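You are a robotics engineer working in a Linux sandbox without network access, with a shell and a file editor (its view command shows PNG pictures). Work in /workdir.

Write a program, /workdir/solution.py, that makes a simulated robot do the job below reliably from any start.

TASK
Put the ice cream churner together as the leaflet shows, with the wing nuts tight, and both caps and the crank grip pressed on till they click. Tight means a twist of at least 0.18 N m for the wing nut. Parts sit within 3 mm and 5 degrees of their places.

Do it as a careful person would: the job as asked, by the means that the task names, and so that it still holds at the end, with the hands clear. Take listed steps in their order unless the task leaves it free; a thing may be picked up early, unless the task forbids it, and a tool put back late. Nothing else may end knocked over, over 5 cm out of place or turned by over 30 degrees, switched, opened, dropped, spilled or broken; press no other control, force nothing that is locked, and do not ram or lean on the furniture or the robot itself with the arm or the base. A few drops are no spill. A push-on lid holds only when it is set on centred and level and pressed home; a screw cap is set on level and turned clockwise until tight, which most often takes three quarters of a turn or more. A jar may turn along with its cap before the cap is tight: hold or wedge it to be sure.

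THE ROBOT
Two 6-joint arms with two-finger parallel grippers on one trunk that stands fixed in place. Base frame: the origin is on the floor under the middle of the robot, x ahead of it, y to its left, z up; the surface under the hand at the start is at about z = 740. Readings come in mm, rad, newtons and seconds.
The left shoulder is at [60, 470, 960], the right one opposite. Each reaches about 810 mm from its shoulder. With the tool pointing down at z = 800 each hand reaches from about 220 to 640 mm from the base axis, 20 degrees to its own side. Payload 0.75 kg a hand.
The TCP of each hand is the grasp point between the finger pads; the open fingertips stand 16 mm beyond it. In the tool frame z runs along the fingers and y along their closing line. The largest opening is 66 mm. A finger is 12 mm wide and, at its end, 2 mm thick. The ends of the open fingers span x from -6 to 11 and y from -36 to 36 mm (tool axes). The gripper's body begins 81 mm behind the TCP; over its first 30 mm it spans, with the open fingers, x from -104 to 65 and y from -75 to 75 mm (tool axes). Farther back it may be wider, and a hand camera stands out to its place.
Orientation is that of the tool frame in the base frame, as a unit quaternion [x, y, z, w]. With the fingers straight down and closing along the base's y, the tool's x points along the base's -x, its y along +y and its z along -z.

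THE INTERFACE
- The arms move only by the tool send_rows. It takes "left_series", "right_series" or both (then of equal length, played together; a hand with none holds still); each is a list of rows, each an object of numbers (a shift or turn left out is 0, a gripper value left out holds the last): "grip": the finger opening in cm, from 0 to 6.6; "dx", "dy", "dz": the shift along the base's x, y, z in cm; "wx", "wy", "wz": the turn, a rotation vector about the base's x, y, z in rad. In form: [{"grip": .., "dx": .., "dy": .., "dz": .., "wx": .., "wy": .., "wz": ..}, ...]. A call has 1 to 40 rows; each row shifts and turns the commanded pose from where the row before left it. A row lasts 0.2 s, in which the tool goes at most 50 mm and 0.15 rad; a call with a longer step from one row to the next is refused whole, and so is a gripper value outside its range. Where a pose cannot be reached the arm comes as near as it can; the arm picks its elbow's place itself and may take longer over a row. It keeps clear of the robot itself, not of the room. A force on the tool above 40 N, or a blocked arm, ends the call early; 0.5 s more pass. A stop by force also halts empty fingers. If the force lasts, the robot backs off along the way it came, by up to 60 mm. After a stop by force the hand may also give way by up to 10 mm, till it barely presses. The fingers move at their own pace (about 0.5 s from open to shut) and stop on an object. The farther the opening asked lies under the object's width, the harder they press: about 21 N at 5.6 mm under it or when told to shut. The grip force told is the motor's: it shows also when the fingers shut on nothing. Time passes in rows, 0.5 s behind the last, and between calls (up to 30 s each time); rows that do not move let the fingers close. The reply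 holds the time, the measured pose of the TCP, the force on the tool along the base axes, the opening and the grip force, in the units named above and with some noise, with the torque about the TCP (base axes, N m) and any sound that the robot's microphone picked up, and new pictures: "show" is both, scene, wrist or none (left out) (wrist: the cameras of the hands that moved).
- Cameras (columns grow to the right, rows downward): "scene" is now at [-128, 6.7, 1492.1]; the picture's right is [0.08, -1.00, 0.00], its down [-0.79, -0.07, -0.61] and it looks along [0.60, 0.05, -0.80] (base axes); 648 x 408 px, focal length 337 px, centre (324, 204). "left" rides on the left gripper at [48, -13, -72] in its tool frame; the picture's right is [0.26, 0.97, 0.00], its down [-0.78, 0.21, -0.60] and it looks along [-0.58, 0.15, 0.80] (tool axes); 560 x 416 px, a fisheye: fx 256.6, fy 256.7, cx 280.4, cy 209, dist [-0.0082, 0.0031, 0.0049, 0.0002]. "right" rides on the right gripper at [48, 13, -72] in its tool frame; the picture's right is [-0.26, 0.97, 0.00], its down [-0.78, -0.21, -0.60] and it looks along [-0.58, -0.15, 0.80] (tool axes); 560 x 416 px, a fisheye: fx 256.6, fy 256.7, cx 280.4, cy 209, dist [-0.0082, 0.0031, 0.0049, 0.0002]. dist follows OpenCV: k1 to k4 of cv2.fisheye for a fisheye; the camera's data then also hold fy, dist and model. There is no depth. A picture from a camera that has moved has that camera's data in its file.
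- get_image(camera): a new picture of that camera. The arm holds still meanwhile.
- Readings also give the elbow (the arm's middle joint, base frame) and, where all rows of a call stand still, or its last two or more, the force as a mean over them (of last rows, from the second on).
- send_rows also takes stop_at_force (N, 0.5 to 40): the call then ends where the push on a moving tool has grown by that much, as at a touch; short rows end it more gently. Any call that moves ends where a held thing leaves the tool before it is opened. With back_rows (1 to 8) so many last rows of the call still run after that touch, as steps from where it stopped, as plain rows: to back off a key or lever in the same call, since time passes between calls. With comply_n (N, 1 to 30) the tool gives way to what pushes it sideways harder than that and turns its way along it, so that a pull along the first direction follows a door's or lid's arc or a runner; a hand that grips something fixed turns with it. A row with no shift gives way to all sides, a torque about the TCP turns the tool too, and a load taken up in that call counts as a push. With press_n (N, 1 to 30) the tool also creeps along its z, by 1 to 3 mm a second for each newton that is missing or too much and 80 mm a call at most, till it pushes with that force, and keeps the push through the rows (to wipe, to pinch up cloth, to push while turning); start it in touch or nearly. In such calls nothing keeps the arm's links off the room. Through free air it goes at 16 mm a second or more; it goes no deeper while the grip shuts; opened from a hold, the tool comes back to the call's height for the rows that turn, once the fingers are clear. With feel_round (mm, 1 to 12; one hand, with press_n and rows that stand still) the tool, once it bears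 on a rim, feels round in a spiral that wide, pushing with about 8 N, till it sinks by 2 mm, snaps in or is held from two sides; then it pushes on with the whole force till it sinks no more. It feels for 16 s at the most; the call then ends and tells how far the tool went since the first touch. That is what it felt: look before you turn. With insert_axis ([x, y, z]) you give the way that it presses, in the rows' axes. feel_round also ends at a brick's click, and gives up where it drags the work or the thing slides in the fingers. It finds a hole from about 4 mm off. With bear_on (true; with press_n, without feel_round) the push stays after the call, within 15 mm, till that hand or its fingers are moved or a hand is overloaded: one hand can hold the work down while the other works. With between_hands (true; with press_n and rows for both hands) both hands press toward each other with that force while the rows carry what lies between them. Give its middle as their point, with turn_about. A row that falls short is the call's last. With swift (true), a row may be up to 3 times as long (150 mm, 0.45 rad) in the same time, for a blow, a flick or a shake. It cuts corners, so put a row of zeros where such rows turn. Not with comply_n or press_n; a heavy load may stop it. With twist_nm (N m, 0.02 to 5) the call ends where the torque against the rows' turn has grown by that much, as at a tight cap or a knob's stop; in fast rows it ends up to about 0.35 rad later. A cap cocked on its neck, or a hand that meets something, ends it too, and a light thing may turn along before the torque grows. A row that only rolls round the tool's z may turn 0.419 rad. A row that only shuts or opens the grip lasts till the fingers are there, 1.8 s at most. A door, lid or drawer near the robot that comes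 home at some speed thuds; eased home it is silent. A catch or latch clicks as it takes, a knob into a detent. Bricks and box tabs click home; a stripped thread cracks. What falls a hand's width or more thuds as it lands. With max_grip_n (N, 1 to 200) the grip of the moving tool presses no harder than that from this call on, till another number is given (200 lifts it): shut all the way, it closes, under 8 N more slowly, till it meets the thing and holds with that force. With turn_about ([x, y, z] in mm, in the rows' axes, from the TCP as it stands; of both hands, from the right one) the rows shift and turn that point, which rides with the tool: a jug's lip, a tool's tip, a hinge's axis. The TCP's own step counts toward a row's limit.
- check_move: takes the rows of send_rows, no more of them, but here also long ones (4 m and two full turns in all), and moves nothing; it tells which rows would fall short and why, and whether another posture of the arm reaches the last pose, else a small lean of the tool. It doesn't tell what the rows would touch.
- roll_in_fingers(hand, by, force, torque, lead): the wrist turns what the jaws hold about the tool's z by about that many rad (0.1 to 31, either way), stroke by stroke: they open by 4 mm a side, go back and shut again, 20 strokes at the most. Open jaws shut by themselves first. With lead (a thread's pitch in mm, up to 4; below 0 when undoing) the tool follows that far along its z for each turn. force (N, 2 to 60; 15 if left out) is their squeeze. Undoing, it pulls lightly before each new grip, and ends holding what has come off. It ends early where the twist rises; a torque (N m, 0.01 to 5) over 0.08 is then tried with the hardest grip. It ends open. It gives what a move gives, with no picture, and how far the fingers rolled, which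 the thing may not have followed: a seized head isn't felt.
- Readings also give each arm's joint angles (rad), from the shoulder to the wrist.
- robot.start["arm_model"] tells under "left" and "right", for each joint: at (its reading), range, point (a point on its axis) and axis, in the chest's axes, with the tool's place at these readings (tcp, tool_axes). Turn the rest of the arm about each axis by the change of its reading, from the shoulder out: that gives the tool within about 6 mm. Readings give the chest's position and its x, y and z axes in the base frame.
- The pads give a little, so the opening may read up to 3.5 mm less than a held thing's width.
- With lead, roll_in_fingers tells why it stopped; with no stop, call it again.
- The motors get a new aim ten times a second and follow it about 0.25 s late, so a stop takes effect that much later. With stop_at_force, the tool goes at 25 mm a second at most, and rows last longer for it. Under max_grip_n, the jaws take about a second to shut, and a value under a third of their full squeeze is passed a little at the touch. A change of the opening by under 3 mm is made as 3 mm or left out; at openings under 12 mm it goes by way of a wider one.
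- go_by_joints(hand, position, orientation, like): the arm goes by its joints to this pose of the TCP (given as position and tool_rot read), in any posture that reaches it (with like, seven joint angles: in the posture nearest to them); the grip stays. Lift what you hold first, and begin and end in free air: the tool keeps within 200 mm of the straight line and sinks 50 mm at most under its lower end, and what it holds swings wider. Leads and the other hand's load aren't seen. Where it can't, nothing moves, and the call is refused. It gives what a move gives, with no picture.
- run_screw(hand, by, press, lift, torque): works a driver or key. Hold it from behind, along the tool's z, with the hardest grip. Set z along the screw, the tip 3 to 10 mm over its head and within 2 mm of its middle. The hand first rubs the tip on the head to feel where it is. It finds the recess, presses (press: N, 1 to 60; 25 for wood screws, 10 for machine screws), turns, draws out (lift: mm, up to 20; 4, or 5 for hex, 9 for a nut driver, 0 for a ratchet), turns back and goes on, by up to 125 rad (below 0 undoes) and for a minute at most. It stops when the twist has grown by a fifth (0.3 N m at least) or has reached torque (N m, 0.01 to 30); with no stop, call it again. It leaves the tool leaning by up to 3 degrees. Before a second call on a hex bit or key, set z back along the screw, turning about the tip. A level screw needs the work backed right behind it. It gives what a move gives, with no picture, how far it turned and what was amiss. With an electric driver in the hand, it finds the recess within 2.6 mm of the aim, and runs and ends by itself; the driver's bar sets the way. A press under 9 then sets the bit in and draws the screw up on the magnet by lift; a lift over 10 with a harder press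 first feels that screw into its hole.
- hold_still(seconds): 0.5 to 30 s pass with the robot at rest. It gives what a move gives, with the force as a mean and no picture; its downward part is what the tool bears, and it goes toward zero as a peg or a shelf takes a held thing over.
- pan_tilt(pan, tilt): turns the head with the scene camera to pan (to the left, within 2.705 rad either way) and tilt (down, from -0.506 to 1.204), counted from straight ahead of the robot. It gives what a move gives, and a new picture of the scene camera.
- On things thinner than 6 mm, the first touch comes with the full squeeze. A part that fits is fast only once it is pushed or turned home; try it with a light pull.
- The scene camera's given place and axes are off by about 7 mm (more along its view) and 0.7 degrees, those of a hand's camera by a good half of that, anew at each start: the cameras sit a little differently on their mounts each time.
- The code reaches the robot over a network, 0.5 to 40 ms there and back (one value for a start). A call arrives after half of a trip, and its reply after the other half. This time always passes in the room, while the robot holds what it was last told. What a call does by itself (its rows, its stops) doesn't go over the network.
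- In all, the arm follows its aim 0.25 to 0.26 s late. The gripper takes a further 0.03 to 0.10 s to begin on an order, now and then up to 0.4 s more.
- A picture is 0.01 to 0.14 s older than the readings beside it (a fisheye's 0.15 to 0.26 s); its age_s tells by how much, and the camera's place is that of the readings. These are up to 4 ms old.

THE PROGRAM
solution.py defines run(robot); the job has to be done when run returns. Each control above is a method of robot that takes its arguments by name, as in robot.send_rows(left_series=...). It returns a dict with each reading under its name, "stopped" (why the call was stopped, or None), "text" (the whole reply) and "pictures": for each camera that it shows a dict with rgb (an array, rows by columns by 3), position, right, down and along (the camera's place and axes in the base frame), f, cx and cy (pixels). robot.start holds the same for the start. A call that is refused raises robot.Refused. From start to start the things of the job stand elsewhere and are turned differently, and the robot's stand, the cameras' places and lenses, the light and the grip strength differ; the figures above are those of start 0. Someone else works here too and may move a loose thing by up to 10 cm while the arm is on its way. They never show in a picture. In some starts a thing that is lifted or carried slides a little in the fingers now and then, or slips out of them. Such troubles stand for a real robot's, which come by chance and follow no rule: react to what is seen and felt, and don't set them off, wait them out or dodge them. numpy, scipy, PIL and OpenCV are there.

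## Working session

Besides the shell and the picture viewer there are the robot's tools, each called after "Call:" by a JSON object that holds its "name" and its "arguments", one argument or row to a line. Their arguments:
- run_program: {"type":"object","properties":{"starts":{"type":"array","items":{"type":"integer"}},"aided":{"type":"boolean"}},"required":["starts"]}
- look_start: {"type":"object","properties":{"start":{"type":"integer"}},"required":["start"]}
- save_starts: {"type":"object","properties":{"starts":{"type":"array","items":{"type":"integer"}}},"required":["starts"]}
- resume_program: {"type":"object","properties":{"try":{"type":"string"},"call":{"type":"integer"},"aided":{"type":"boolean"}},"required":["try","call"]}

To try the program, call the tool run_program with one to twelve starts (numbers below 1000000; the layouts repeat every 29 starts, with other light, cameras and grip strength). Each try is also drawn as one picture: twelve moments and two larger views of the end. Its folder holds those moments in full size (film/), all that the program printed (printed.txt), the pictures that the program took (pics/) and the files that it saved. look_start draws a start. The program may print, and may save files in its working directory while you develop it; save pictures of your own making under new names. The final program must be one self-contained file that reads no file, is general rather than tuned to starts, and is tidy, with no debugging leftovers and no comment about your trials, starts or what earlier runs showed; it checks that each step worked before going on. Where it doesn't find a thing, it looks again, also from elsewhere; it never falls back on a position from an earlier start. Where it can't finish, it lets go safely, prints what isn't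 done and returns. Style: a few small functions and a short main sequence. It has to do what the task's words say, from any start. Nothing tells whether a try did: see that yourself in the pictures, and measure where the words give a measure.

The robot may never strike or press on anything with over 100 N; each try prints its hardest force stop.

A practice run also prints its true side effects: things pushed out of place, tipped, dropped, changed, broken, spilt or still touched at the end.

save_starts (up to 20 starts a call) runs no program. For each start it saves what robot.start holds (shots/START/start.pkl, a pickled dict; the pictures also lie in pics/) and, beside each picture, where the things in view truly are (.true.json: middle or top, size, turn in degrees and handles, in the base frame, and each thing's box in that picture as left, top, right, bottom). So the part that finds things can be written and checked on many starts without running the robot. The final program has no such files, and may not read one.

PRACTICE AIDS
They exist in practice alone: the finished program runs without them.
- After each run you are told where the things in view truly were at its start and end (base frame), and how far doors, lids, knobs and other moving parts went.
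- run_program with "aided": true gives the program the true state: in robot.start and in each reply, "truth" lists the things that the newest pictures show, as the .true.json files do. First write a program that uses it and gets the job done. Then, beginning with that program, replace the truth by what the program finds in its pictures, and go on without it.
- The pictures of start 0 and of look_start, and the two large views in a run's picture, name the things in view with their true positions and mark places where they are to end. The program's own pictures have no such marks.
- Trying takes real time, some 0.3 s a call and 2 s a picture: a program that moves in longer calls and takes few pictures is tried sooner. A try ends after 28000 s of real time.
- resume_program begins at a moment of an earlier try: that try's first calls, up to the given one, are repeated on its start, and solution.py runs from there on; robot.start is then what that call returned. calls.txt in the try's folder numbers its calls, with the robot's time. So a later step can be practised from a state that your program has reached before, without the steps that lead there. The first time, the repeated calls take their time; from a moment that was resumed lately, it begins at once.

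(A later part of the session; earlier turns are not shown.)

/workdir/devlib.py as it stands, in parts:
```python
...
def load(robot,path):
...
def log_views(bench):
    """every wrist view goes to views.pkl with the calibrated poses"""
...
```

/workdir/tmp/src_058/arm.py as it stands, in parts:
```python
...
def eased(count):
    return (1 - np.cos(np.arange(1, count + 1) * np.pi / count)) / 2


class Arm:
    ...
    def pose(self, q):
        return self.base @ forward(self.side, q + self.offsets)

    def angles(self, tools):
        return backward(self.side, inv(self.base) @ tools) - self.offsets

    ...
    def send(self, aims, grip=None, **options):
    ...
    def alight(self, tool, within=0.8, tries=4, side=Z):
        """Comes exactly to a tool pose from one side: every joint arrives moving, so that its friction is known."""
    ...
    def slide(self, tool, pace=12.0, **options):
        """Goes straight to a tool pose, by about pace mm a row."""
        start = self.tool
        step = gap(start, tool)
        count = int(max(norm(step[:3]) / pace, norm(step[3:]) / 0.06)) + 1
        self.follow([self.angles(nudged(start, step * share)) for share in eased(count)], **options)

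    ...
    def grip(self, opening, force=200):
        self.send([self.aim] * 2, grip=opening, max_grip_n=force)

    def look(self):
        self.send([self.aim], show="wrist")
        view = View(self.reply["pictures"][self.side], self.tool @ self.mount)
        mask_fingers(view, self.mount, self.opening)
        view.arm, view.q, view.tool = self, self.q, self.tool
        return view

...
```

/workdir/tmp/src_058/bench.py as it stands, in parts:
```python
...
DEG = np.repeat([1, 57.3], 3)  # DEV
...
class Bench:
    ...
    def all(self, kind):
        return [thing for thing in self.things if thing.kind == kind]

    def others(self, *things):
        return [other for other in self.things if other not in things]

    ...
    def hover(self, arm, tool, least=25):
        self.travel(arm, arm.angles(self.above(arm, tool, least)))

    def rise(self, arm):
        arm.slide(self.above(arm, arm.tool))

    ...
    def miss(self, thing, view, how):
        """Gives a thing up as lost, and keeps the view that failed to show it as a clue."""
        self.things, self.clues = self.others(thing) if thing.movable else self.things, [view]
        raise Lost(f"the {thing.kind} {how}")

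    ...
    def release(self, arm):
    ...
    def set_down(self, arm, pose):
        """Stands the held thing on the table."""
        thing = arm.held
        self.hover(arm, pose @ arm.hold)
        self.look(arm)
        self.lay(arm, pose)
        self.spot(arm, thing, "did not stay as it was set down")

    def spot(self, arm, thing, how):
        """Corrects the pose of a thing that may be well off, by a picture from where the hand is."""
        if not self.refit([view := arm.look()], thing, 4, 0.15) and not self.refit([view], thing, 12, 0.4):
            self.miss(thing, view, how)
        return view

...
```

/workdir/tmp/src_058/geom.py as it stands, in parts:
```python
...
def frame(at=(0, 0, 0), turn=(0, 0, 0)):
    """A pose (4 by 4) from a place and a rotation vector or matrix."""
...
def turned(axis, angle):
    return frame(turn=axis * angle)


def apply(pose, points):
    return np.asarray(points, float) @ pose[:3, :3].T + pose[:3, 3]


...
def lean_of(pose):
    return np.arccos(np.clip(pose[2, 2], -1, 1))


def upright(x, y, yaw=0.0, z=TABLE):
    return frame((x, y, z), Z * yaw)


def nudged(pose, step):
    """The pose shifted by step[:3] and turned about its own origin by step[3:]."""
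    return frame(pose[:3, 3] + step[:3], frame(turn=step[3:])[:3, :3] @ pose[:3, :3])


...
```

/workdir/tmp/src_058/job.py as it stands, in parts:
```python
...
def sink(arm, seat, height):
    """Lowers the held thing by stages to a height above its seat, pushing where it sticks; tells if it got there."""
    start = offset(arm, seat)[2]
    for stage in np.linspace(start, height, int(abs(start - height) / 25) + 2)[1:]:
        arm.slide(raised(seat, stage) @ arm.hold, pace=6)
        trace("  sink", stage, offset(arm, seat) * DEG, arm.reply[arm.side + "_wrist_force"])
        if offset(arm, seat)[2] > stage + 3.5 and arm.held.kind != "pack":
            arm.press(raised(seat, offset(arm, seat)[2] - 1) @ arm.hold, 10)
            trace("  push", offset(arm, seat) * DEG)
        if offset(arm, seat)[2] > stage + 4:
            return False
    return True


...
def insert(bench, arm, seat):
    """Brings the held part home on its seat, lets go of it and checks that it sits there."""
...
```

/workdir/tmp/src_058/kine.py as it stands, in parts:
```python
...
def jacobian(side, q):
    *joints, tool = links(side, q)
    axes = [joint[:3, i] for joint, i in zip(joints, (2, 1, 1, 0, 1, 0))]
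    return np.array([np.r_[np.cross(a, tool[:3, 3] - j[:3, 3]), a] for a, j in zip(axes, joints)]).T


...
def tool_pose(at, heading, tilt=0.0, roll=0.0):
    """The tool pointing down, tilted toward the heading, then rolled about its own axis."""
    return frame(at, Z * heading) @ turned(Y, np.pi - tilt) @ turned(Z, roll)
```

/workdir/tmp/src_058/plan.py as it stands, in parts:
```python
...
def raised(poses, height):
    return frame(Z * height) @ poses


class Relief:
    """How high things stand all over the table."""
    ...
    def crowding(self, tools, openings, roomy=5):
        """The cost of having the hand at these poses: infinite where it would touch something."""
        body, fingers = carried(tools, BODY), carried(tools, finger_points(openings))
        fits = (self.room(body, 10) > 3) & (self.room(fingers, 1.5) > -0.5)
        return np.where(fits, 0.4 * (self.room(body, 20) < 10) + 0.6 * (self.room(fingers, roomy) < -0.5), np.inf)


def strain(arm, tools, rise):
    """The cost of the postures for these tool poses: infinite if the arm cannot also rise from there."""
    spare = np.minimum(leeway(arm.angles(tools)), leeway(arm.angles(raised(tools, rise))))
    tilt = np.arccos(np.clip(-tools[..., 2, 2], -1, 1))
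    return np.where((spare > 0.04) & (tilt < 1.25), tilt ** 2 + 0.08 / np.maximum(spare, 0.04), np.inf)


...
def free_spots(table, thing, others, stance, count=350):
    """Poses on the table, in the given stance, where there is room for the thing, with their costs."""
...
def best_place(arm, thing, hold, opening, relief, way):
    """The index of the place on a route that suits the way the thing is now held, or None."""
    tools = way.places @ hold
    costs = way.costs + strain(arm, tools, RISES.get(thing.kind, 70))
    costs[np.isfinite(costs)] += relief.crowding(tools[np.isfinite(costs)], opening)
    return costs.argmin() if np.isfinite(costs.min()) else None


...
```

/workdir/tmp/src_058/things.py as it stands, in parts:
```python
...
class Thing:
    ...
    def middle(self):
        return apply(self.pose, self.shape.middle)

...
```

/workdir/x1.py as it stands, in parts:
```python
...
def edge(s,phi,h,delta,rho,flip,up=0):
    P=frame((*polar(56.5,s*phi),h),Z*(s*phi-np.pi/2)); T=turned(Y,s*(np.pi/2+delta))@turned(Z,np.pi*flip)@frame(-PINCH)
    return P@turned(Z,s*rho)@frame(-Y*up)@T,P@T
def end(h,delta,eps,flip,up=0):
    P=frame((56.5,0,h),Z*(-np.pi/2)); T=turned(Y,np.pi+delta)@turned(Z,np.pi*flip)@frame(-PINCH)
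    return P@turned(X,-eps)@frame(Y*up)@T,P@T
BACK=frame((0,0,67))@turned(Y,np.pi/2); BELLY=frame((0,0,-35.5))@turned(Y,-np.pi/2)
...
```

```bash
cd /workdir && cat > x2.py <<'E'
from x1 import *
import job
def flat(pack):
    L=BELLY if pack.pose[2,0]>0 else BACK
    yaw=np.arctan2(pack.pose[1,2],pack.pose[0,2])-np.arctan2(L[1,2],L[0,2])
    p=upright(0,0,yaw)@L
    return frame((pack.middle-apply(p,pack.shape.middle))*(1,1,0))@p
def attempt(bench,pack,cands,op,stand=False):
    relief=bench.relief(pack); holds=np.array([c[0] for c in cands]); tools=flat(pack)@holds
    costs=np.array([strain(a,tools,100)+relief.crowding(tools,op) for a in bench.arms])
    ai,k=np.unravel_index(costs.argmin(),costs.shape); arm=bench.arms[ai]; print('CHOICE',arm.side,k,costs.min(),costs)
    if costs.min()==np.inf: return
    hold,sq=cands[k]
    arm.grip(OPEN); bench.hover(arm,tools[k],35); bench.spot(arm,pack,'gone'); print(' pack',pack.middle,np.degrees(np.arcsin(pack.pose[2,1])))
    pack.pose=frame(Z*(TABLE-apply(pack.pose,pack.shape.points)[:,2].min()))@pack.pose
    tool=flat(pack)@hold; back=-tool[:3,2]
    arm.grip(op); arm.slide(frame(back*25+Z*15)@tool); arm.slide(frame(back*10)@tool,pace=6); arm.alight(tool,1.2,3,back)
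    print(' miss',gap(tool,arm.tool)[:3]@tool[:3,:3],arm.reply[arm.side+'_wrist_force']); arm.look()
    t0=arm.tool; arm.grip(0); print(' shut',arm.robot.n,arm.opening,gap(t0,arm.tool)*DEG,arm.reply[arm.side+'_wrist_force']); arm.look()
    if arm.opening<10: bench.release(arm); return
    arm.held,arm.hold=pack,inv(pack.pose)@arm.tool; pack.origin=pack.pose; pack.play=1; h0=arm.hold
    arm.slide(raised(arm.tool,100)); print(' lifted',arm.opening)
    bench.look(arm,sq,nudged(h0,gap(h0,sq)/2)); print(' vs squared',gap(sq,arm.hold)[:3],gap(sq,arm.hold)[3:]*57.3)
    if stand:
        spots,fees=free_spots(bench.table,pack,bench.others(pack),upright(0,0))
        i=best_place(arm,pack,arm.hold,33,bench.relief(pack),Route(0,arm,0,spots,fees)); print(' place',i)
        bench.set_down(arm,spots[i]); print(' STOOD',pack.middle,pack.score)
    else:
        arm.slide(raised(tool,25)); arm.slide(raised(tool,8)); arm.held=None; arm.grip(op+10); arm.slide(frame(back*30+Z*10)@tool); bench.rise(arm); arm.grip(OPEN)
        pack.pose=pack.origin; bench.hover(arm,tool,50); bench.spot(arm,pack,'gone')
def A(phi,rho,up,deltas=(.35,.5,.65)): return [edge(s,phi,80,d,rho,f,up) for s in (1,-1) for d in deltas for f in (0,1)]
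def B(h,eps,up): return [end(h,d,eps,f,up) for d in (0,-.3,.3) for f in (0,1)]
E
cat > solution.py <<'E'
import sys; sys.path.insert(0,'/workdir')
from x2 import *
def run(robot):
    r,bench=load(robot,'052_start47/m275'); log_views(bench)
    pack=[t for t in bench.all('pack') if lean_of(t.pose)>.7][0]
    for c,op,st in ((A(.48,.75,4),48,0),(A(.48,.6,2.5),40,0),(A(.48,.45,1.5),35,1)):
        try: attempt(bench,pack,c,op,st)
        except Trouble as e: print('TROUBLE',e,r.n); break
E
```

```text
(no output)
```

Call:
{"name": "resume_program", "arguments": {
  "try": "052_start47",
  "call": 275
}}

```text
start 47: the program ran to its end; ended at 757 s after 16 calls; force stops 0; side effects: none; picture: runs/060_start47/film.png
truly, at the start (base frame, mm): churn tub middle [638.0, 144.0, 823.0], turned 89.0 degrees; cold pack middle [728.0, 504.0, 789.0], turned -27.0 degrees; cold pack middle [393.0, 327.0, 789.0], turned 62.0 degrees; cold pack middle [488.0, 635.0, 789.0], turned 125.0 degrees; cold pack middle [658.0, 384.0, 789.0], turned -52.0 degrees; churn can middle [549.0, 414.0, 797.0], turned 83.0 degrees; churn dasher middle [461.0, 212.0, 826.0], turned 133.0 degrees; churn lid middle [425.0, 66.0, 753.0], turned 142.0 degrees; churn bridge middle [643.0, -110.0, 772.0], turned -75.0 degrees; small gear middle [412.0, -378.0, 750.0], turned 11.0 degrees; large gear middle [368.0, -137.0, 754.0], turned 63.0 degrees; wing nut middle [481.0, -213.0, 746.0], turned 105.0 degrees; wing nut middle [501.0, -326.0, 746.0], turned 173.0 degrees; black axle cap middle [313.0, 48.0, 748.0], turned -92.0 degrees; wooden crank grip middle [388.0, -241.0, 749.0], turned 4.0 degrees
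truly, at the end (base frame, mm): churn tub middle [365.0, -62.0, 823.0], turned 142.0 degrees; cold pack middle [371.0, -114.0, 801.0], turned -84.0 degrees; cold pack middle [397.0, 367.0, 756.0], turned -37.0 degrees; cold pack middle [359.0, -11.0, 801.0], turned 98.0 degrees; cold pack middle [313.0, -68.0, 801.0], turned -173.0 degrees; churn can middle [549.0, 414.0, 797.0], turned 83.0 degrees; churn dasher middle [461.0, 212.0, 826.0], turned 133.0 degrees; churn lid middle [383.0, 496.0, 753.0], turned -12.0 degrees; churn bridge middle [643.0, -110.0, 772.0], turned -75.0 degrees; small gear middle [412.0, -378.0, 750.0], turned 11.0 degrees; large gear middle [527.0, -439.0, 754.0], turned -72.0 degrees; wing nut middle [481.0, -213.0, 746.0], turned 105.0 degrees; wing nut middle [501.0, -326.0, 746.0], turned 173.0 degrees; white shaft cap middle [341.0, -310.0, 748.0], turned -81.0 degrees; black axle cap middle [313.0, 48.0, 748.0], turned -92.0 degrees; wooden crank grip middle [388.0, -241.0, 749.0], turned 4.0 degrees
CHOICE left 7 1.159088460298519 [[ inf  inf  inf  inf  inf  inf  inf 1.16 2.33  inf  inf  inf]
 [ inf  inf  inf  inf  inf  inf  inf  inf  inf  inf  inf  inf]]
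  see 279 pack 0.67 [ 1.4  -1.78 -0.33  0.39  0.56  0.35]
 pack [369.68 373.14 754.8 ] 3.026541265270249
 miss [-0.62  1.62 -0.11] [0.8, -0.4, 2.5]
 shut 287 0.0 [ 5.09 -0.71  6.44  0.11 -1.74  0.05] [-2.6, 3.6, 14.9]
CHOICE left 0 inf [[inf inf inf inf inf inf inf inf inf inf inf inf]
 [inf inf inf inf inf inf inf inf inf inf inf inf]]
CHOICE left 0 inf [[inf inf inf inf inf inf inf inf inf inf inf inf]
 [inf inf inf inf inf inf inf inf inf inf inf inf]]
```

```bash
cd /workdir && export OMP_NUM_THREADS=1 OPENBLAS_NUM_THREADS=1; python3 v.py 060_start47 pack; RAW=1 PAD=60 python3 v.py 060_start47 pack 279 286 288; cat > x3.py <<'E'
from x2 import *
for name in ('052_start47/m275','059_start55/m249','059_start58/m341','052_start51/m258','059_start52/m383'):
    _,b=load(None,name); pack=[t for t in b.all('pack') if lean_of(t.pose)>.7][0]; rel=b.relief(pack)
    print(name,pack.middle)
    for c,op in ((A(.48,.6,2.5),40),(A(.48,.45,1.5),35),(A(.5,.3,1,(0,.3,.5)),32)) if pack.pose[2,0]<0 else ((B(80,.7,0),40),):
        tools=flat(pack)@np.array([x[0] for x in c])
        print('  strain',np.min([strain(a,tools,100) for a in b.arms],0),'\n  crowd ',rel.crowding(tools,op),'\n  bare  ',Relief(b.table,[]).crowding(tools,op))
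E
python3 x3.py
```

```text
[(279, None), (286, None), (288, None)]
052_start47/m275 [368.54 374.73 755.14]
  strain [0.49 0.49 0.61 0.61 0.77 0.77  inf  inf  inf  inf  inf 1.14] 
  crowd  [inf inf inf inf inf inf 0.4 inf inf inf inf inf] 
  bare   [0.  0.  0.  0.  0.  0.  0.4 inf inf inf inf inf]
  strain [0.67 0.67 0.79 0.79 0.94 0.94  inf  inf  inf  inf  inf  inf] 
  crowd  [inf inf inf inf inf inf inf inf inf inf inf inf] 
  bare   [0.  0.  0.  0.  0.4 0.  inf inf inf inf inf inf]
  strain [0.82 0.82 0.86 0.86 0.99 0.99  inf  inf  inf  inf  inf  inf] 
  crowd  [inf inf inf inf inf inf 0.4 inf inf inf inf inf] 
  bare   [0.  0.  0.  0.  0.  0.  0.4 inf inf inf inf inf]
059_start55/m249 [340.09  89.36 755.94]
  strain [1.63  inf 0.92 0.96 0.96 0.97 0.54 0.55 0.84 0.73 1.53 1.09] 
  crowd  [inf inf inf inf inf inf inf inf inf inf inf inf] 
  bare   [ 0.  0.  0.  0.  0.  0. inf inf inf inf inf inf]
  strain [ inf  inf 1.66 2.04 1.26 1.3  0.72 0.71 0.87 0.89 2.21 1.24] 
  crowd  [inf inf inf inf inf inf inf inf inf inf inf inf] 
  bare   [0.  0.  0.  0.  0.4 0.  inf inf inf inf inf inf]
  strain [ inf  inf  inf  inf  inf  inf 0.92 0.74 0.9  0.86 0.99 0.99] 
  crowd  [inf 0.4 inf inf inf inf inf inf inf inf inf inf] 
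  bare   [ 0.  0.  0.  0.  0.  0. inf inf inf inf inf inf]
059_start58/m341 [548.46 132.51 756.32]
  strain [inf inf inf inf inf inf] 
  crowd  [inf inf inf inf  0.  0.] 
  bare   [inf inf inf inf  0.  0.]
052_start51/m258 [440.25 277.54 755.24]
  strain [0.63 1.07 0.99 1.57  inf  inf 0.76 0.66 1.03 1.12  inf  inf] 
  crowd  [0.  0.  0.4 0.  inf 0.  0.4 inf inf inf inf inf] 
  bare   [0. 0. 0. 0. 0. 0. 0. 0. 0. 0. 0. 0.]
  strain [0.86 0.93 1.44 1.27  inf  inf 0.88 0.91 1.57 1.97  inf  inf] 
  crowd  [0.  0.  0.  0.  inf 0.  0.4 inf inf inf inf inf] 
  bare   [0.  0.  0.  0.  0.4 0.  0.  0.  0.  0.  0.  0.4]
  strain [0.79 0.79 1.04 1.01 2.78 2.   0.8  0.81 1.07 1.11  inf  inf] 
  crowd  [ 0. inf  0.  0.  0.  0.  0.  0.  0. inf inf inf] 
  bare   [0. 0. 0. 0. 0. 0. 0. 0. 0. 0. 0. 0.]
059_start52/m383 [418.68 227.68 755.82]
  strain [ inf  inf  inf  inf  inf  inf 0.51 0.5  0.62 0.62 0.78 0.78] 
  crowd  [inf inf inf inf inf inf inf inf inf inf inf inf] 
  bare   [0. 0. 0. 0. 0. 0. 0. 0. 0. 0. 0. 0.]
  strain [ inf  inf  inf  inf  inf  inf 0.7  0.7  0.8  0.8  0.94 0.94] 
  crowd  [inf inf inf inf inf inf 0.4 1.  inf inf inf inf] 
  bare   [0.  0.  0.  0.  0.4 0.  0.  0.  0.  0.  0.  0.4]
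  strain [0.78 0.73  inf  inf  inf  inf 0.94 0.93 0.9  0.9  1.   1.  ] 
  crowd  [inf inf 0.  inf inf inf 0.  0.  0.  0.  0.4 0.4] 
  bare   [0.  0.  0.  0.  0.4 0.  0.  0.  0.  0.  0.  0. ]
```

View /workdir/tmp/a.png

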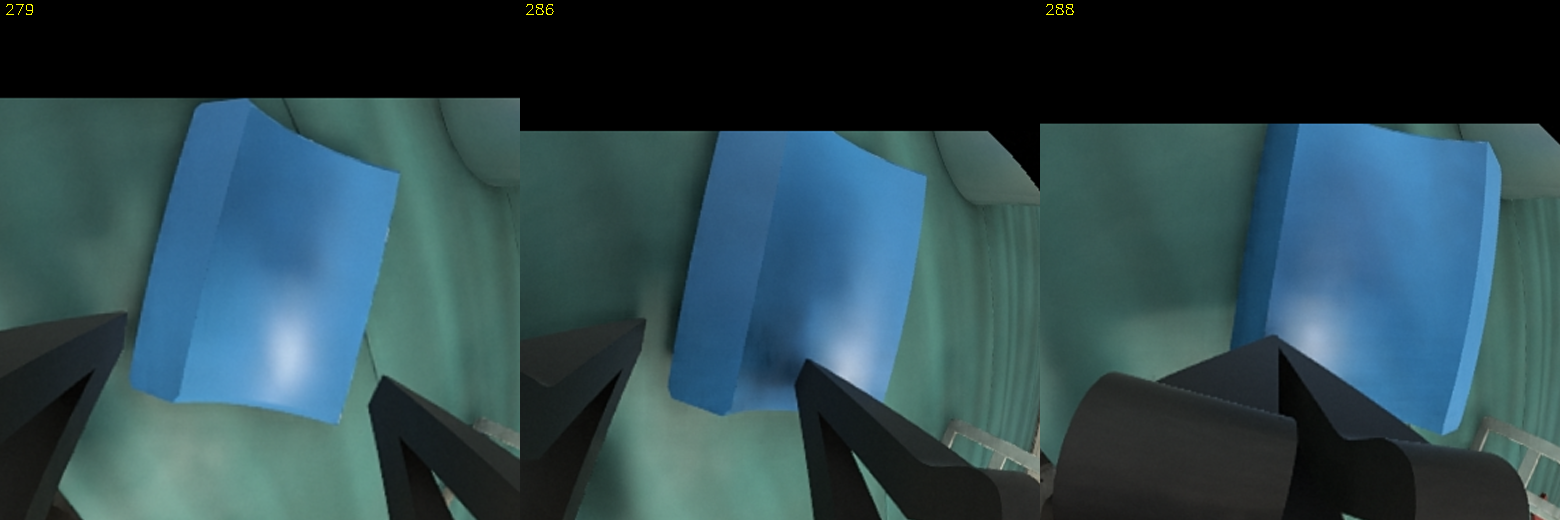

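```bash
cd /workdir && cat >> x2.py <<'E'
def span(bench,pack,h,depth,force=200,lift=60):
    relief=bench.relief(pack); F=flat(pack); along=F[:3,2]; head=np.arctan2(along[1],along[0])
    def tools(F): return np.array([tool_pose(apply(F,(35.5+depth,0,h)),np.arctan2(F[1,2],F[0,2])+np.pi*k)@frame(-TIPS) for k in (0,1)])
    costs=np.array([strain(a,tools(F),60)+relief.crowding(tools(F),66) for a in bench.arms]); ai,k=np.unravel_index(costs.argmin(),costs.shape); arm=bench.arms[ai]; print('SPAN',costs)
    arm.grip(OPEN); bench.hover(arm,tools(F)[k],35); bench.spot(arm,pack,'gone'); print(' pack',pack.middle,np.degrees(np.arcsin(pack.pose[2,1])))
    tool=tools(flat(pack))[k]
    arm.slide(raised(tool,14)); arm.alight(raised(tool,9),0.8,3); arm.slide(tool,pace=4); print(' miss',gap(tool,arm.tool)[:3],arm.reply[arm.side+'_wrist_force'])
    arm.grip(0,force); print(' shut',arm.robot.n,arm.opening,gap(tool,arm.tool)[:3],arm.reply[arm.side+'_wrist_force']); arm.look()
    if arm.opening>50:
        try:
            arm.slide(raised(arm.tool,lift),pace=6); print(' lifted',arm.opening); arm.look(); arm.slide(raised(tool,3),pace=6)
        except Trouble as e: print(' ',e)
    arm.grip(OPEN); bench.hover(arm,tool,35); bench.spot(arm,pack,'gone')
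def rub(bench,pack,step,force,op=56):
    relief=bench.relief(pack); F=flat(pack); belly=pack.pose[2,0]>0
    def tools(F): return np.array([tool_pose(apply(F,(67 if belly else 46,0,48)),np.arctan2(F[1,2],F[0,2])+np.pi*(k+.5))@frame(-TIPS) for k in (0,1)])
    costs=np.array([strain(a,tools(F),60)+relief.crowding(tools(F),66) for a in bench.arms]); ai,k=np.unravel_index(costs.argmin(),costs.shape); arm=bench.arms[ai]; print('RUB',costs)
    arm.grip(OPEN); bench.hover(arm,tools(F)[k],35); bench.spot(arm,pack,'gone'); p0=pack.pose
    tool=tools(flat(pack))[k]; arm.grip(op)
    arm.slide(raised(tool,12)); arm.alight(raised(tool,3),1.5,2)
    path=[tool]*2+[nudged(tool,np.array(step)*s) for s in eased(16)]+[nudged(tool,np.array(step))]*2
    aims=[]
    for i,T in enumerate(path):
        q=arm.angles(T); aims.append(q+arm.sag(q)+(-force*Z*min(1,(i+1)/2))@jacobian(arm.side,q+arm.offsets)[:3]/STIFFNESS)
    arm.send(aims); print(' end',gap(path[-1],arm.tool)*DEG,arm.reply[arm.side+'_wrist_force'])
    m0=pack.middle; done=gap(tool,arm.tool); pack.pose=arm.tool@inv(tool)@pack.pose
    arm.slide(raised(arm.tool,15)); arm.grip(OPEN); bench.rise(arm); bench.spot(arm,pack,'gone'); print(' hand',done*DEG,'pack',pack.middle-m0,gap(p0,pack.pose)[3:]*57.3)
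E
cat > solution.py <<'E'
import sys; sys.path.insert(0,'/workdir')
from x2 import *
def run(robot):
    r,bench=load(robot,'052_start47/m275'); log_views(bench)
    pack=[t for t in bench.all('pack') if lean_of(t.pose)>.7][0]
    for f in (lambda: span(bench,pack,48,4.5), lambda: span(bench,pack,48,4.5,12), lambda: rub(bench,pack,(0,-40,0,0,0,0),10), lambda: rub(bench,pack,(0,0,0,0,0,-.6),10), lambda: rub(bench,pack,(30,0,0,0,0,0),10)):
        try: f()
        except Trouble as e: print('TROUBLE',e,r.n); break
E
```

```text
(no output)
```

Call:
{"name": "resume_program", "arguments": {
  "try": "052_start47",
  "call": 275
}}

```text
start 47: the program ran to its end; ended at 826 s after 58 calls; force stops 0; side effects: none; picture: runs/061_start47/film.png
truly, at the start (base frame, mm): churn tub middle [638.0, 144.0, 823.0], turned 89.0 degrees; cold pack middle [728.0, 504.0, 789.0], turned -27.0 degrees; cold pack middle [393.0, 327.0, 789.0], turned 62.0 degrees; cold pack middle [488.0, 635.0, 789.0], turned 125.0 degrees; cold pack middle [658.0, 384.0, 789.0], turned -52.0 degrees; churn can middle [549.0, 414.0, 797.0], turned 83.0 degrees; churn dasher middle [461.0, 212.0, 826.0], turned 133.0 degrees; churn lid middle [425.0, 66.0, 753.0], turned 142.0 degrees; churn bridge middle [643.0, -110.0, 772.0], turned -75.0 degrees; small gear middle [412.0, -378.0, 750.0], turned 11.0 degrees; large gear middle [368.0, -137.0, 754.0], turned 63.0 degrees; wing nut middle [481.0, -213.0, 746.0], turned 105.0 degrees; wing nut middle [501.0, -326.0, 746.0], turned 173.0 degrees; black axle cap middle [313.0, 48.0, 748.0], turned -92.0 degrees; wooden crank grip middle [388.0, -241.0, 749.0], turned 4.0 degrees
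truly, at the end (base frame, mm): churn tub middle [365.0, -62.0, 823.0], turned 142.0 degrees; cold pack middle [371.0, -114.0, 801.0], turned -84.0 degrees; cold pack middle [404.0, 341.0, 756.0], turned -60.0 degrees; cold pack middle [359.0, -11.0, 801.0], turned 98.0 degrees; cold pack middle [313.0, -68.0, 801.0], turned -173.0 degrees; churn can middle [549.0, 414.0, 797.0], turned 83.0 degrees; churn dasher middle [461.0, 212.0, 826.0], turned 133.0 degrees; churn lid middle [383.0, 496.0, 753.0], turned -12.0 degrees; churn bridge middle [643.0, -110.0, 772.0], turned -75.0 degrees; small gear middle [412.0, -378.0, 750.0], turned 11.0 degrees; large gear middle [527.0, -439.0, 754.0], turned -72.0 degrees; wing nut middle [481.0, -213.0, 746.0], turned 105.0 degrees; wing nut middle [501.0, -326.0, 746.0], turned 173.0 degrees; white shaft cap middle [341.0, -310.0, 748.0], turned -81.0 degrees; black axle cap middle [313.0, 48.0, 748.0], turned -92.0 degrees; wooden crank grip middle [388.0, -241.0, 749.0], turned 4.0 degrees
SPAN [[0.19 0.19]
 [ inf  inf]]
  see 279 pack 0.7 [ 0.79  0.42 -1.13  0.19  0.39  0.09]
 pack [369.05 375.29 754.07] 3.287060363239432
 miss [0.46 0.17 0.1 ] [1.0, -0.6, -2.0]
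 shut 285 0.0 [ 2.8  -0.01  3.11] [-0.5, 0.5, 1.4]
  see 289 pack 0.29 [-17.34  15.3   -0.02  -5.48  -7.17   0.86]
  see 289 pack 0.73 [-20.52  17.58   0.07   3.97   5.24   0.63]
SPAN [[0.22 0.22]
 [ inf  inf]]
  see 292 pack 0.68 [-0.11 -0.12 -0.17 -0.03  0.    0.2 ]
 pack [344.22 395.88 754.  ] -3.269285577067914
 miss [0.25 0.54 0.57] [-1.0, 0.5, -0.4]
 shut 296 0.8 [ 1.25 -0.75  1.92] [0.2, -0.3, -1.3]
  see 300 pack 0.14 [ 0.98 -0.72 -0.19  0.89  1.21  0.93]
  see 300 pack 0.72 [ 20.58 -15.11  -0.39  -3.87  -5.07  -0.29]
RUB [[0.2  0.63]
 [ inf  inf]]
  see 303 pack 0.64 [ 0.44 -1.18  0.31  0.15  0.22  0.14]
 end [-1.36  6.36  0.2   0.6   0.28  0.05] [-4.0, 5.6, 9.6]
  see 311 pack 0.64 [ 0.31 -0.03 -0.19 -0.3  -0.38  0.28]
 hand [ -1.36 -33.64   0.2    0.6    0.28   0.05] pack [ -0.61 -33.84   0.07] [ 0.3  -0.1   0.32]
RUB [[0.19  inf]
 [ inf  inf]]
  see 314 pack 0.63 [ 0.16 -0.18 -0.21  0.01  0.06 -0.02]
 end [ 0.89 -0.65  0.81 -0.23 -0.07  0.33] [-1.2, 0.7, 8.2]
  see 322 pack 0.66 [-4.43  7.87 -0.75  0.08  0.07 12.02]
 hand [  0.89  -0.65   0.81  -0.21  -0.13 -34.05] pack [ 2.04 -0.14  0.08] [ -0.14  -0.06 -22.03]
RUB [[0.19 0.2 ]
 [ inf  inf]]
  see 325 pack 0.7 [-0.12  0.14 -0.04 -0.15 -0.05 -0.04]
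 end [-5.15 -1.54 -0.01  0.03  0.49 -0.38] [-7.0, 1.1, 10.0]
  see 333 pack 0.71 [ 1.39 -0.66 -0.19 -0.19 -0.1  -0.34]
 hand [24.85 -1.54 -0.01  0.03  0.49 -0.38] pack [25.97 -2.1  -0.15] [-0.16  0.39 -0.72]
```

```bash
cd /workdir; cat >> x2.py <<'E'
def stub(bench,pack,first,depth,force,push=3,swaymax=.31):
    relief=bench.relief(pack)
    def tools(P):
        up=np.pi*(P[2,0]>0)
        return np.array([P@frame(STUB,Z*(up+sway))@turned(Y,np.pi-first+.15*flip)@frame(turn=Z*np.pi*flip)@frame(-CORNERS[flip]) for sway in (0,-.3,.3,-.6,.6) for flip in (0,1)])
    T=tools(pack.pose); costs=np.array([strain(a,T,60)+relief.crowding(T,24) for a in bench.arms])+np.repeat([0,1,1,2,2],2)
    ai,k=np.unravel_index(costs.argmin(),costs.shape); arm=bench.arms[ai]
    if costs.min()==np.inf: print('STUB inf'); return
    arm.grip(OPEN); bench.hover(arm,T[k],35); m0=pack.middle; bench.spot(arm,pack,'gone'); along=pack.pose[:3,2]
    tool=frame(-Z*depth)@tools(pack.pose)[k]; moved=(pack.middle-m0)@along
    arm.grip(22); arm.slide(frame(8*along+20*Z)@tool); arm.slide(frame(8*along)@tool,pace=6)
    arm.alight(frame(4*along)@tool,.7,4,along); arm.alight(frame(-push*along)@tool,.7,1,along); miss=gap(tool,arm.tool)[:3]
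    t0=arm.tool; arm.grip(0,force); op=arm.opening; jump=gap(t0,arm.tool)[:3]; res='MISS'
    if op>6:
        try:
            arm.slide(frame(25*Z-3*along)@arm.tool,pace=4); res='HELD %.1f'%arm.opening; arm.slide(frame(-push*along)@tool,pace=4)
        except Trouble: res='DROPPED'
    print('STUB',k,first,depth,force,'| prev moved %.1f z %.1f'%(moved,pack.middle[2]),'miss ax %.1f up %.1f'%(miss@along,miss[2]),'op',op,'jump',jump,res,arm.robot.n)
    arm.grip(22); arm.slide(frame(8*along+10*Z)@arm.tool)
E
cat > solution.py <<'E'
import sys; sys.path.insert(0,'/workdir')
from x2 import *
def run(robot):
    r,bench=load(robot,'052_start47/m275'); log_views(bench)
    pack=[t for t in bench.all('pack') if lean_of(t.pose)>.7][0]
    for a in [(1.35,1,15),(1.35,1,200),(1.1,0,15),(1.1,0,200),(1.35,3,15),(1.35,-1,15),(1.1,2,15),(.85,0,15),(1.35,3,200),(1.1,-2,15)]:
        try: stub(bench,pack,*a)
        except Trouble as e: print('TROUBLE',e,r.n); break
E
```

```text
(no output)
```

Call:
{"name": "resume_program", "arguments": {
  "try": "052_start47",
  "call": 275
}}

```text
start 47: the program ran to its end; ended at 944 s after 123 calls; force stops 0; side effects: none; picture: runs/062_start47/film.png
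truly, at the start (base frame, mm): churn tub middle [638.0, 144.0, 823.0], turned 89.0 degrees; cold pack middle [728.0, 504.0, 789.0], turned -27.0 degrees; cold pack middle [393.0, 327.0, 789.0], turned 62.0 degrees; cold pack middle [488.0, 635.0, 789.0], turned 125.0 degrees; cold pack middle [658.0, 384.0, 789.0], turned -52.0 degrees; churn can middle [549.0, 414.0, 797.0], turned 83.0 degrees; churn dasher middle [461.0, 212.0, 826.0], turned 133.0 degrees; churn lid middle [425.0, 66.0, 753.0], turned 142.0 degrees; churn bridge middle [643.0, -110.0, 772.0], turned -75.0 degrees; small gear middle [412.0, -378.0, 750.0], turned 11.0 degrees; large gear middle [368.0, -137.0, 754.0], turned 63.0 degrees; wing nut middle [481.0, -213.0, 746.0], turned 105.0 degrees; wing nut middle [501.0, -326.0, 746.0], turned 173.0 degrees; black axle cap middle [313.0, 48.0, 748.0], turned -92.0 degrees; wooden crank grip middle [388.0, -241.0, 749.0], turned 4.0 degrees
truly, at the end (base frame, mm): churn tub middle [365.0, -62.0, 823.0], turned 142.0 degrees; cold pack middle [371.0, -114.0, 801.0], turned -84.0 degrees; cold pack middle [400.0, 403.0, 756.0], turned 145.0 degrees; cold pack middle [359.0, -11.0, 801.0], turned 98.0 degrees; cold pack middle [313.0, -68.0, 801.0], turned -173.0 degrees; churn can middle [549.0, 414.0, 797.0], turned 83.0 degrees; churn dasher middle [461.0, 212.0, 826.0], turned 133.0 degrees; churn lid middle [383.0, 500.0, 753.0], turned -9.0 degrees; churn bridge middle [643.0, -110.0, 772.0], turned -75.0 degrees; small gear middle [412.0, -378.0, 750.0], turned 11.0 degrees; large gear middle [527.0, -439.0, 754.0], turned -72.0 degrees; wing nut middle [481.0, -213.0, 746.0], turned 105.0 degrees; wing nut middle [501.0, -326.0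, 746.0], turned 173.0 degrees; white shaft cap middle [341.0, -310.0, 748.0], turned -81.0 degrees; black axle cap middle [313.0, 48.0, 748.0], turned -92.0 degrees; wooden crank grip middle [388.0, -241.0, 749.0], turned 4.0 degrees
  see 279 pack 0.78 [ 0.61 -1.3  -1.06  0.28  0.47  0.29]
STUB 0 1.35 1 15 | prev moved 0.7 z 754.1 miss ax -3.2 up -0.5 op 0.0 jump [-1.19  0.59 -0.84] MISS 288
  see 293 pack 0.78 [ 2.11  3.18 -0.11  0.05  0.11  0.07]
STUB 0 1.35 1 200 | prev moved -3.8 z 754.0 miss ax -1.6 up 0.5 op 0.0 jump [-1.21  1.68 -0.74] MISS 299
  see 304 pack 0.69 [ 1.61  2.74 -0.28 -0.09 -0.09  0.28]
STUB 0 1.1 0 15 | prev moved -3.2 z 753.7 miss ax -2.0 up 0.2 op 0.0 jump [-0.31  0.68 -0.16] MISS 310
  see 315 pack 0.66 [ 1.78  3.02 -0.04 -0.02 -0.    0.39]
STUB 0 1.1 0 200 | prev moved -3.5 z 753.7 miss ax -2.6 up -0.2 op 0.0 jump [-0.11  0.42  0.32] MISS 322
  see 327 pack 0.79 [2.33 3.42 0.08 0.07 0.14 0.27]
STUB 0 1.35 3 15 | prev moved -4.1 z 753.8 miss ax -1.8 up 1.0 op 0.0 jump [-0.38  0.43 -0.3 ] MISS 335
  see 340 pack 0.79 [ 1.03  2.87 -0.05 -0.1  -0.08  0.94]
STUB 0 1.35 -1 15 | prev moved -2.9 z 753.8 miss ax -2.1 up -1.1 op 0.0 jump [-0.13  0.34 -0.12] MISS 346
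  see 351 pack 0.66 [ 1.34  2.48  0.04  0.01 -0.03  0.42]
STUB 0 1.1 2 15 | prev moved -2.8 z 753.8 miss ax -3.3 up -0.0 op 0.0 jump [-1.59  1.24 -0.68] MISS 360
  see 365 pack 0.67 [ 8.45 -0.54 -0.3   3.68  5.33  0.29]
STUB 0 0.85 0 15 | prev moved -4.4 z 753.6 miss ax -3.5 up -0.0 op 0.0 jump [-0.69  0.88 -0.47] MISS 372
  see 377 pack 0.83 [2.79 4.18 0.21 0.07 0.15 0.2 ]
STUB 0 1.35 3 200 | prev moved -5.0 z 753.8 miss ax -1.9 up -1.1 op 0.0 jump [-0.04  0.56 -0.19] MISS 385
  see 390 pack 0.71 [ 1.75  2.31 -0.35 -0.03 -0.01  0.44]
STUB 0 1.1 -2 15 | prev moved -2.8 z 753.5 miss ax -2.0 up 0.8 op 0.0 jump [-0.52  0.57 -0.57] MISS 396
```

```bash
cd /workdir && export OMP_NUM_THREADS=1 OPENBLAS_NUM_THREADS=1; python3 v.py 058_start47 pack; PAD=30 SIZE=400 python3 v.py 062_start47 pack 279 304 390; cp tmp/a.png tmp/b.png;  PAD=30 SIZE=400 python3 v.py 058_start47 pack 336 347 350; python3 -c "
import cv2,numpy as np
cv2.imwrite('tmp/a.png',np.vstack([cv2.imread('tmp/b.png'),cv2.imread('tmp/a.png')]))"
```

```text
[(279, None), (283, None), (301, None), (303, None), (305, None), (307, None), (309, None), (311, None), (313, None), (315, None), (318, None), (320, None), (322, None), (324, None), (326, None), (328, None), (330, None), (332, None), (336, None), (347, None), (350, None), (364, None), (367, None), (375, 'pack'), (377, 'pack'), (382, 'pack'), (390, 'pack'), (394, None)]
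```

View /workdir/tmp/a.png

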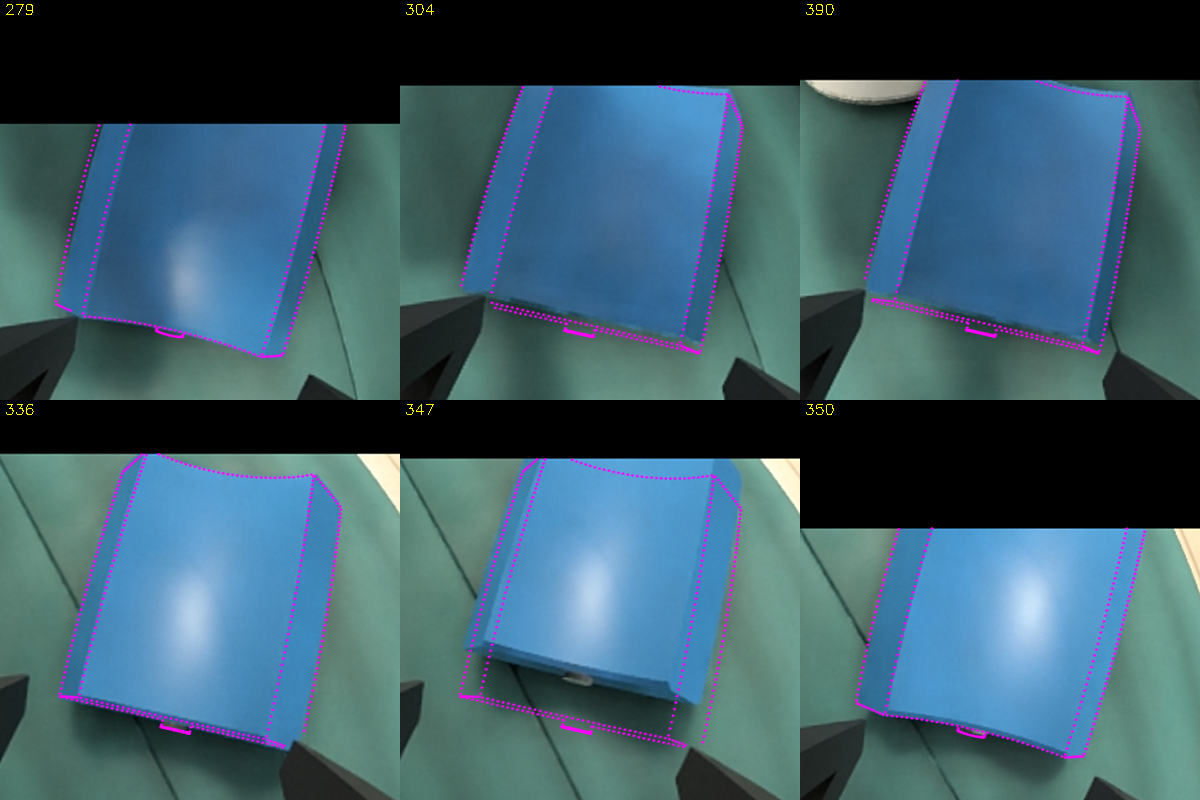

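```bash
cd /workdir && cat > solution.py <<'E'
import sys; sys.path.insert(0,'/workdir')
from x2 import *
def run(robot):
    r,bench=load(robot,'052_start47/m275'); log_views(bench)
    pack=[t for t in bench.all('pack') if lean_of(t.pose)>.7][0]; pack.pose=pack.pose@ALIKE['pack'][1]
    for a in [(1.35,1,15),(1.35,1,200),(1.1,0,15),(1.1,0,200),(1.35,3,15),(1.35,-1,15),(1.1,2,15),(.85,0,15),(1.35,3,200),(1.1,-2,15)]:
        try: stub(bench,pack,*a)
        except Trouble as e: print('TROUBLE',e,r.n); break
E
```

```text
(no output)
```

Call:
{"name": "resume_program", "arguments": {
  "try": "052_start47",
  "call": 275
}}

```text
start 47: the program ran to its end; ended at 965 s after 134 calls; force stops 0; side effects: none; picture: runs/063_start47/film.png
truly, at the start (base frame, mm): churn tub middle [638.0, 144.0, 823.0], turned 89.0 degrees; cold pack middle [728.0, 504.0, 789.0], turned -27.0 degrees; cold pack middle [393.0, 327.0, 789.0], turned 62.0 degrees; cold pack middle [488.0, 635.0, 789.0], turned 125.0 degrees; cold pack middle [658.0, 384.0, 789.0], turned -52.0 degrees; churn can middle [549.0, 414.0, 797.0], turned 83.0 degrees; churn dasher middle [461.0, 212.0, 826.0], turned 133.0 degrees; churn lid middle [425.0, 66.0, 753.0], turned 142.0 degrees; churn bridge middle [643.0, -110.0, 772.0], turned -75.0 degrees; small gear middle [412.0, -378.0, 750.0], turned 11.0 degrees; large gear middle [368.0, -137.0, 754.0], turned 63.0 degrees; wing nut middle [481.0, -213.0, 746.0], turned 105.0 degrees; wing nut middle [501.0, -326.0, 746.0], turned 173.0 degrees; black axle cap middle [313.0, 48.0, 748.0], turned -92.0 degrees; wooden crank grip middle [388.0, -241.0, 749.0], turned 4.0 degrees
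truly, at the end (base frame, mm): churn tub middle [365.0, -62.0, 823.0], turned 142.0 degrees; cold pack middle [371.0, -114.0, 801.0], turned -84.0 degrees; cold pack middle [348.0, 327.0, 756.0], turned -33.0 degrees; cold pack middle [359.0, -11.0, 801.0], turned 98.0 degrees; cold pack middle [313.0, -68.0, 801.0], turned -173.0 degrees; churn can middle [549.0, 414.0, 797.0], turned 83.0 degrees; churn dasher middle [461.0, 212.0, 826.0], turned 133.0 degrees; churn lid middle [383.0, 496.0, 753.0], turned -12.0 degrees; churn bridge middle [643.0, -110.0, 772.0], turned -75.0 degrees; small gear middle [412.0, -378.0, 750.0], turned 11.0 degrees; large gear middle [527.0, -439.0, 754.0], turned -72.0 degrees; wing nut middle [481.0, -213.0, 746.0], turned 105.0 degrees; wing nut middle [501.0, -326.0, 746.0], turned 173.0 degrees; white shaft cap middle [341.0, -310.0, 748.0], turned -81.0 degrees; black axle cap middle [313.0, 48.0, 748.0], turned -92.0 degrees; wooden crank grip middle [388.0, -241.0, 749.0], turned 4.0 degrees
  see 279 pack 0.73 [ 1.98  1.05 -1.31  0.17  0.26  0.11]
STUB 2 1.35 1 15 | prev moved 2.0 z 753.8 miss ax -1.2 up 0.1 op 9.0 jump [-1.5  -1.14 -0.48] HELD 9.0 289
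  see 294 pack 0.69 [  8.15 -10.25  -0.24   4.07   5.39   2.86]
STUB 2 1.35 1 200 | prev moved -3.5 z 753.7 miss ax -2.2 up 0.7 op 8.7 jump [-0.52 -1.08 -0.01] HELD 8.7 303
  see 308 pack 0.55 [ 0.39 -5.65 -0.15 -0.28 -0.31  1.61]
STUB 2 1.1 0 15 | prev moved -4.6 z 753.5 miss ax -3.4 up -1.3 op 8.7 jump [-0.95 -1.62 -0.37] HELD 8.7 319
  see 324 pack 0.59 [-6.6  -1.43 -0.35 -3.51 -5.4   0.69]
STUB 2 1.1 0 200 | prev moved -4.8 z 753.1 miss ax -3.8 up 0.6 op 8.7 jump [-1.   -1.05 -0.32] HELD 8.7 335
  see 340 pack 0.69 [ 5.42 -8.56  0.14  3.6   5.8   0.96]
STUB 0 1.35 3 15 | prev moved -4.4 z 753.3 miss ax -1.7 up 0.6 op 9.2 jump [-0.58 -1.79  0.03] DROPPED 350
  see 356 pack 0.47 [-4.35 -4.67  0.33 -0.13 -0.14 -0.89]
STUB 2 1.35 -1 15 | prev moved -6.3 z 753.5 miss ax -3.2 up -0.0 op 0.0 jump [-1.58 -1.03 -0.67] MISS 365
  see 370 pack 0.57 [ -6.53 -11.34  -0.11  -0.02   0.1    0.26]
STUB 2 1.1 2 15 | prev moved -13.2 z 753.4 miss ax -2.3 up 1.1 op 8.4 jump [-3.27 -2.07 -1.6 ] HELD 8.7 381
STUB inf
  see 386 pack 0.7 [-12.42   0.86   0.09  -3.46  -5.4   -0.83]
STUB 0 1.35 3 200 | prev moved -6.0 z 753.4 miss ax -3.3 up -0.4 op 9.0 jump [-1.08 -0.31 -0.36] HELD 9.0 396
  see 401 pack 0.61 [-4.25 -2.38 -0.18 -0.17 -0.14 -0.67]
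STUB 0 1.1 -2 15 | prev moved -4.4 z 753.2 miss ax -2.7 up 0.8 op 0.0 jump [-1.1  -1.9  -0.31] MISS 407
```

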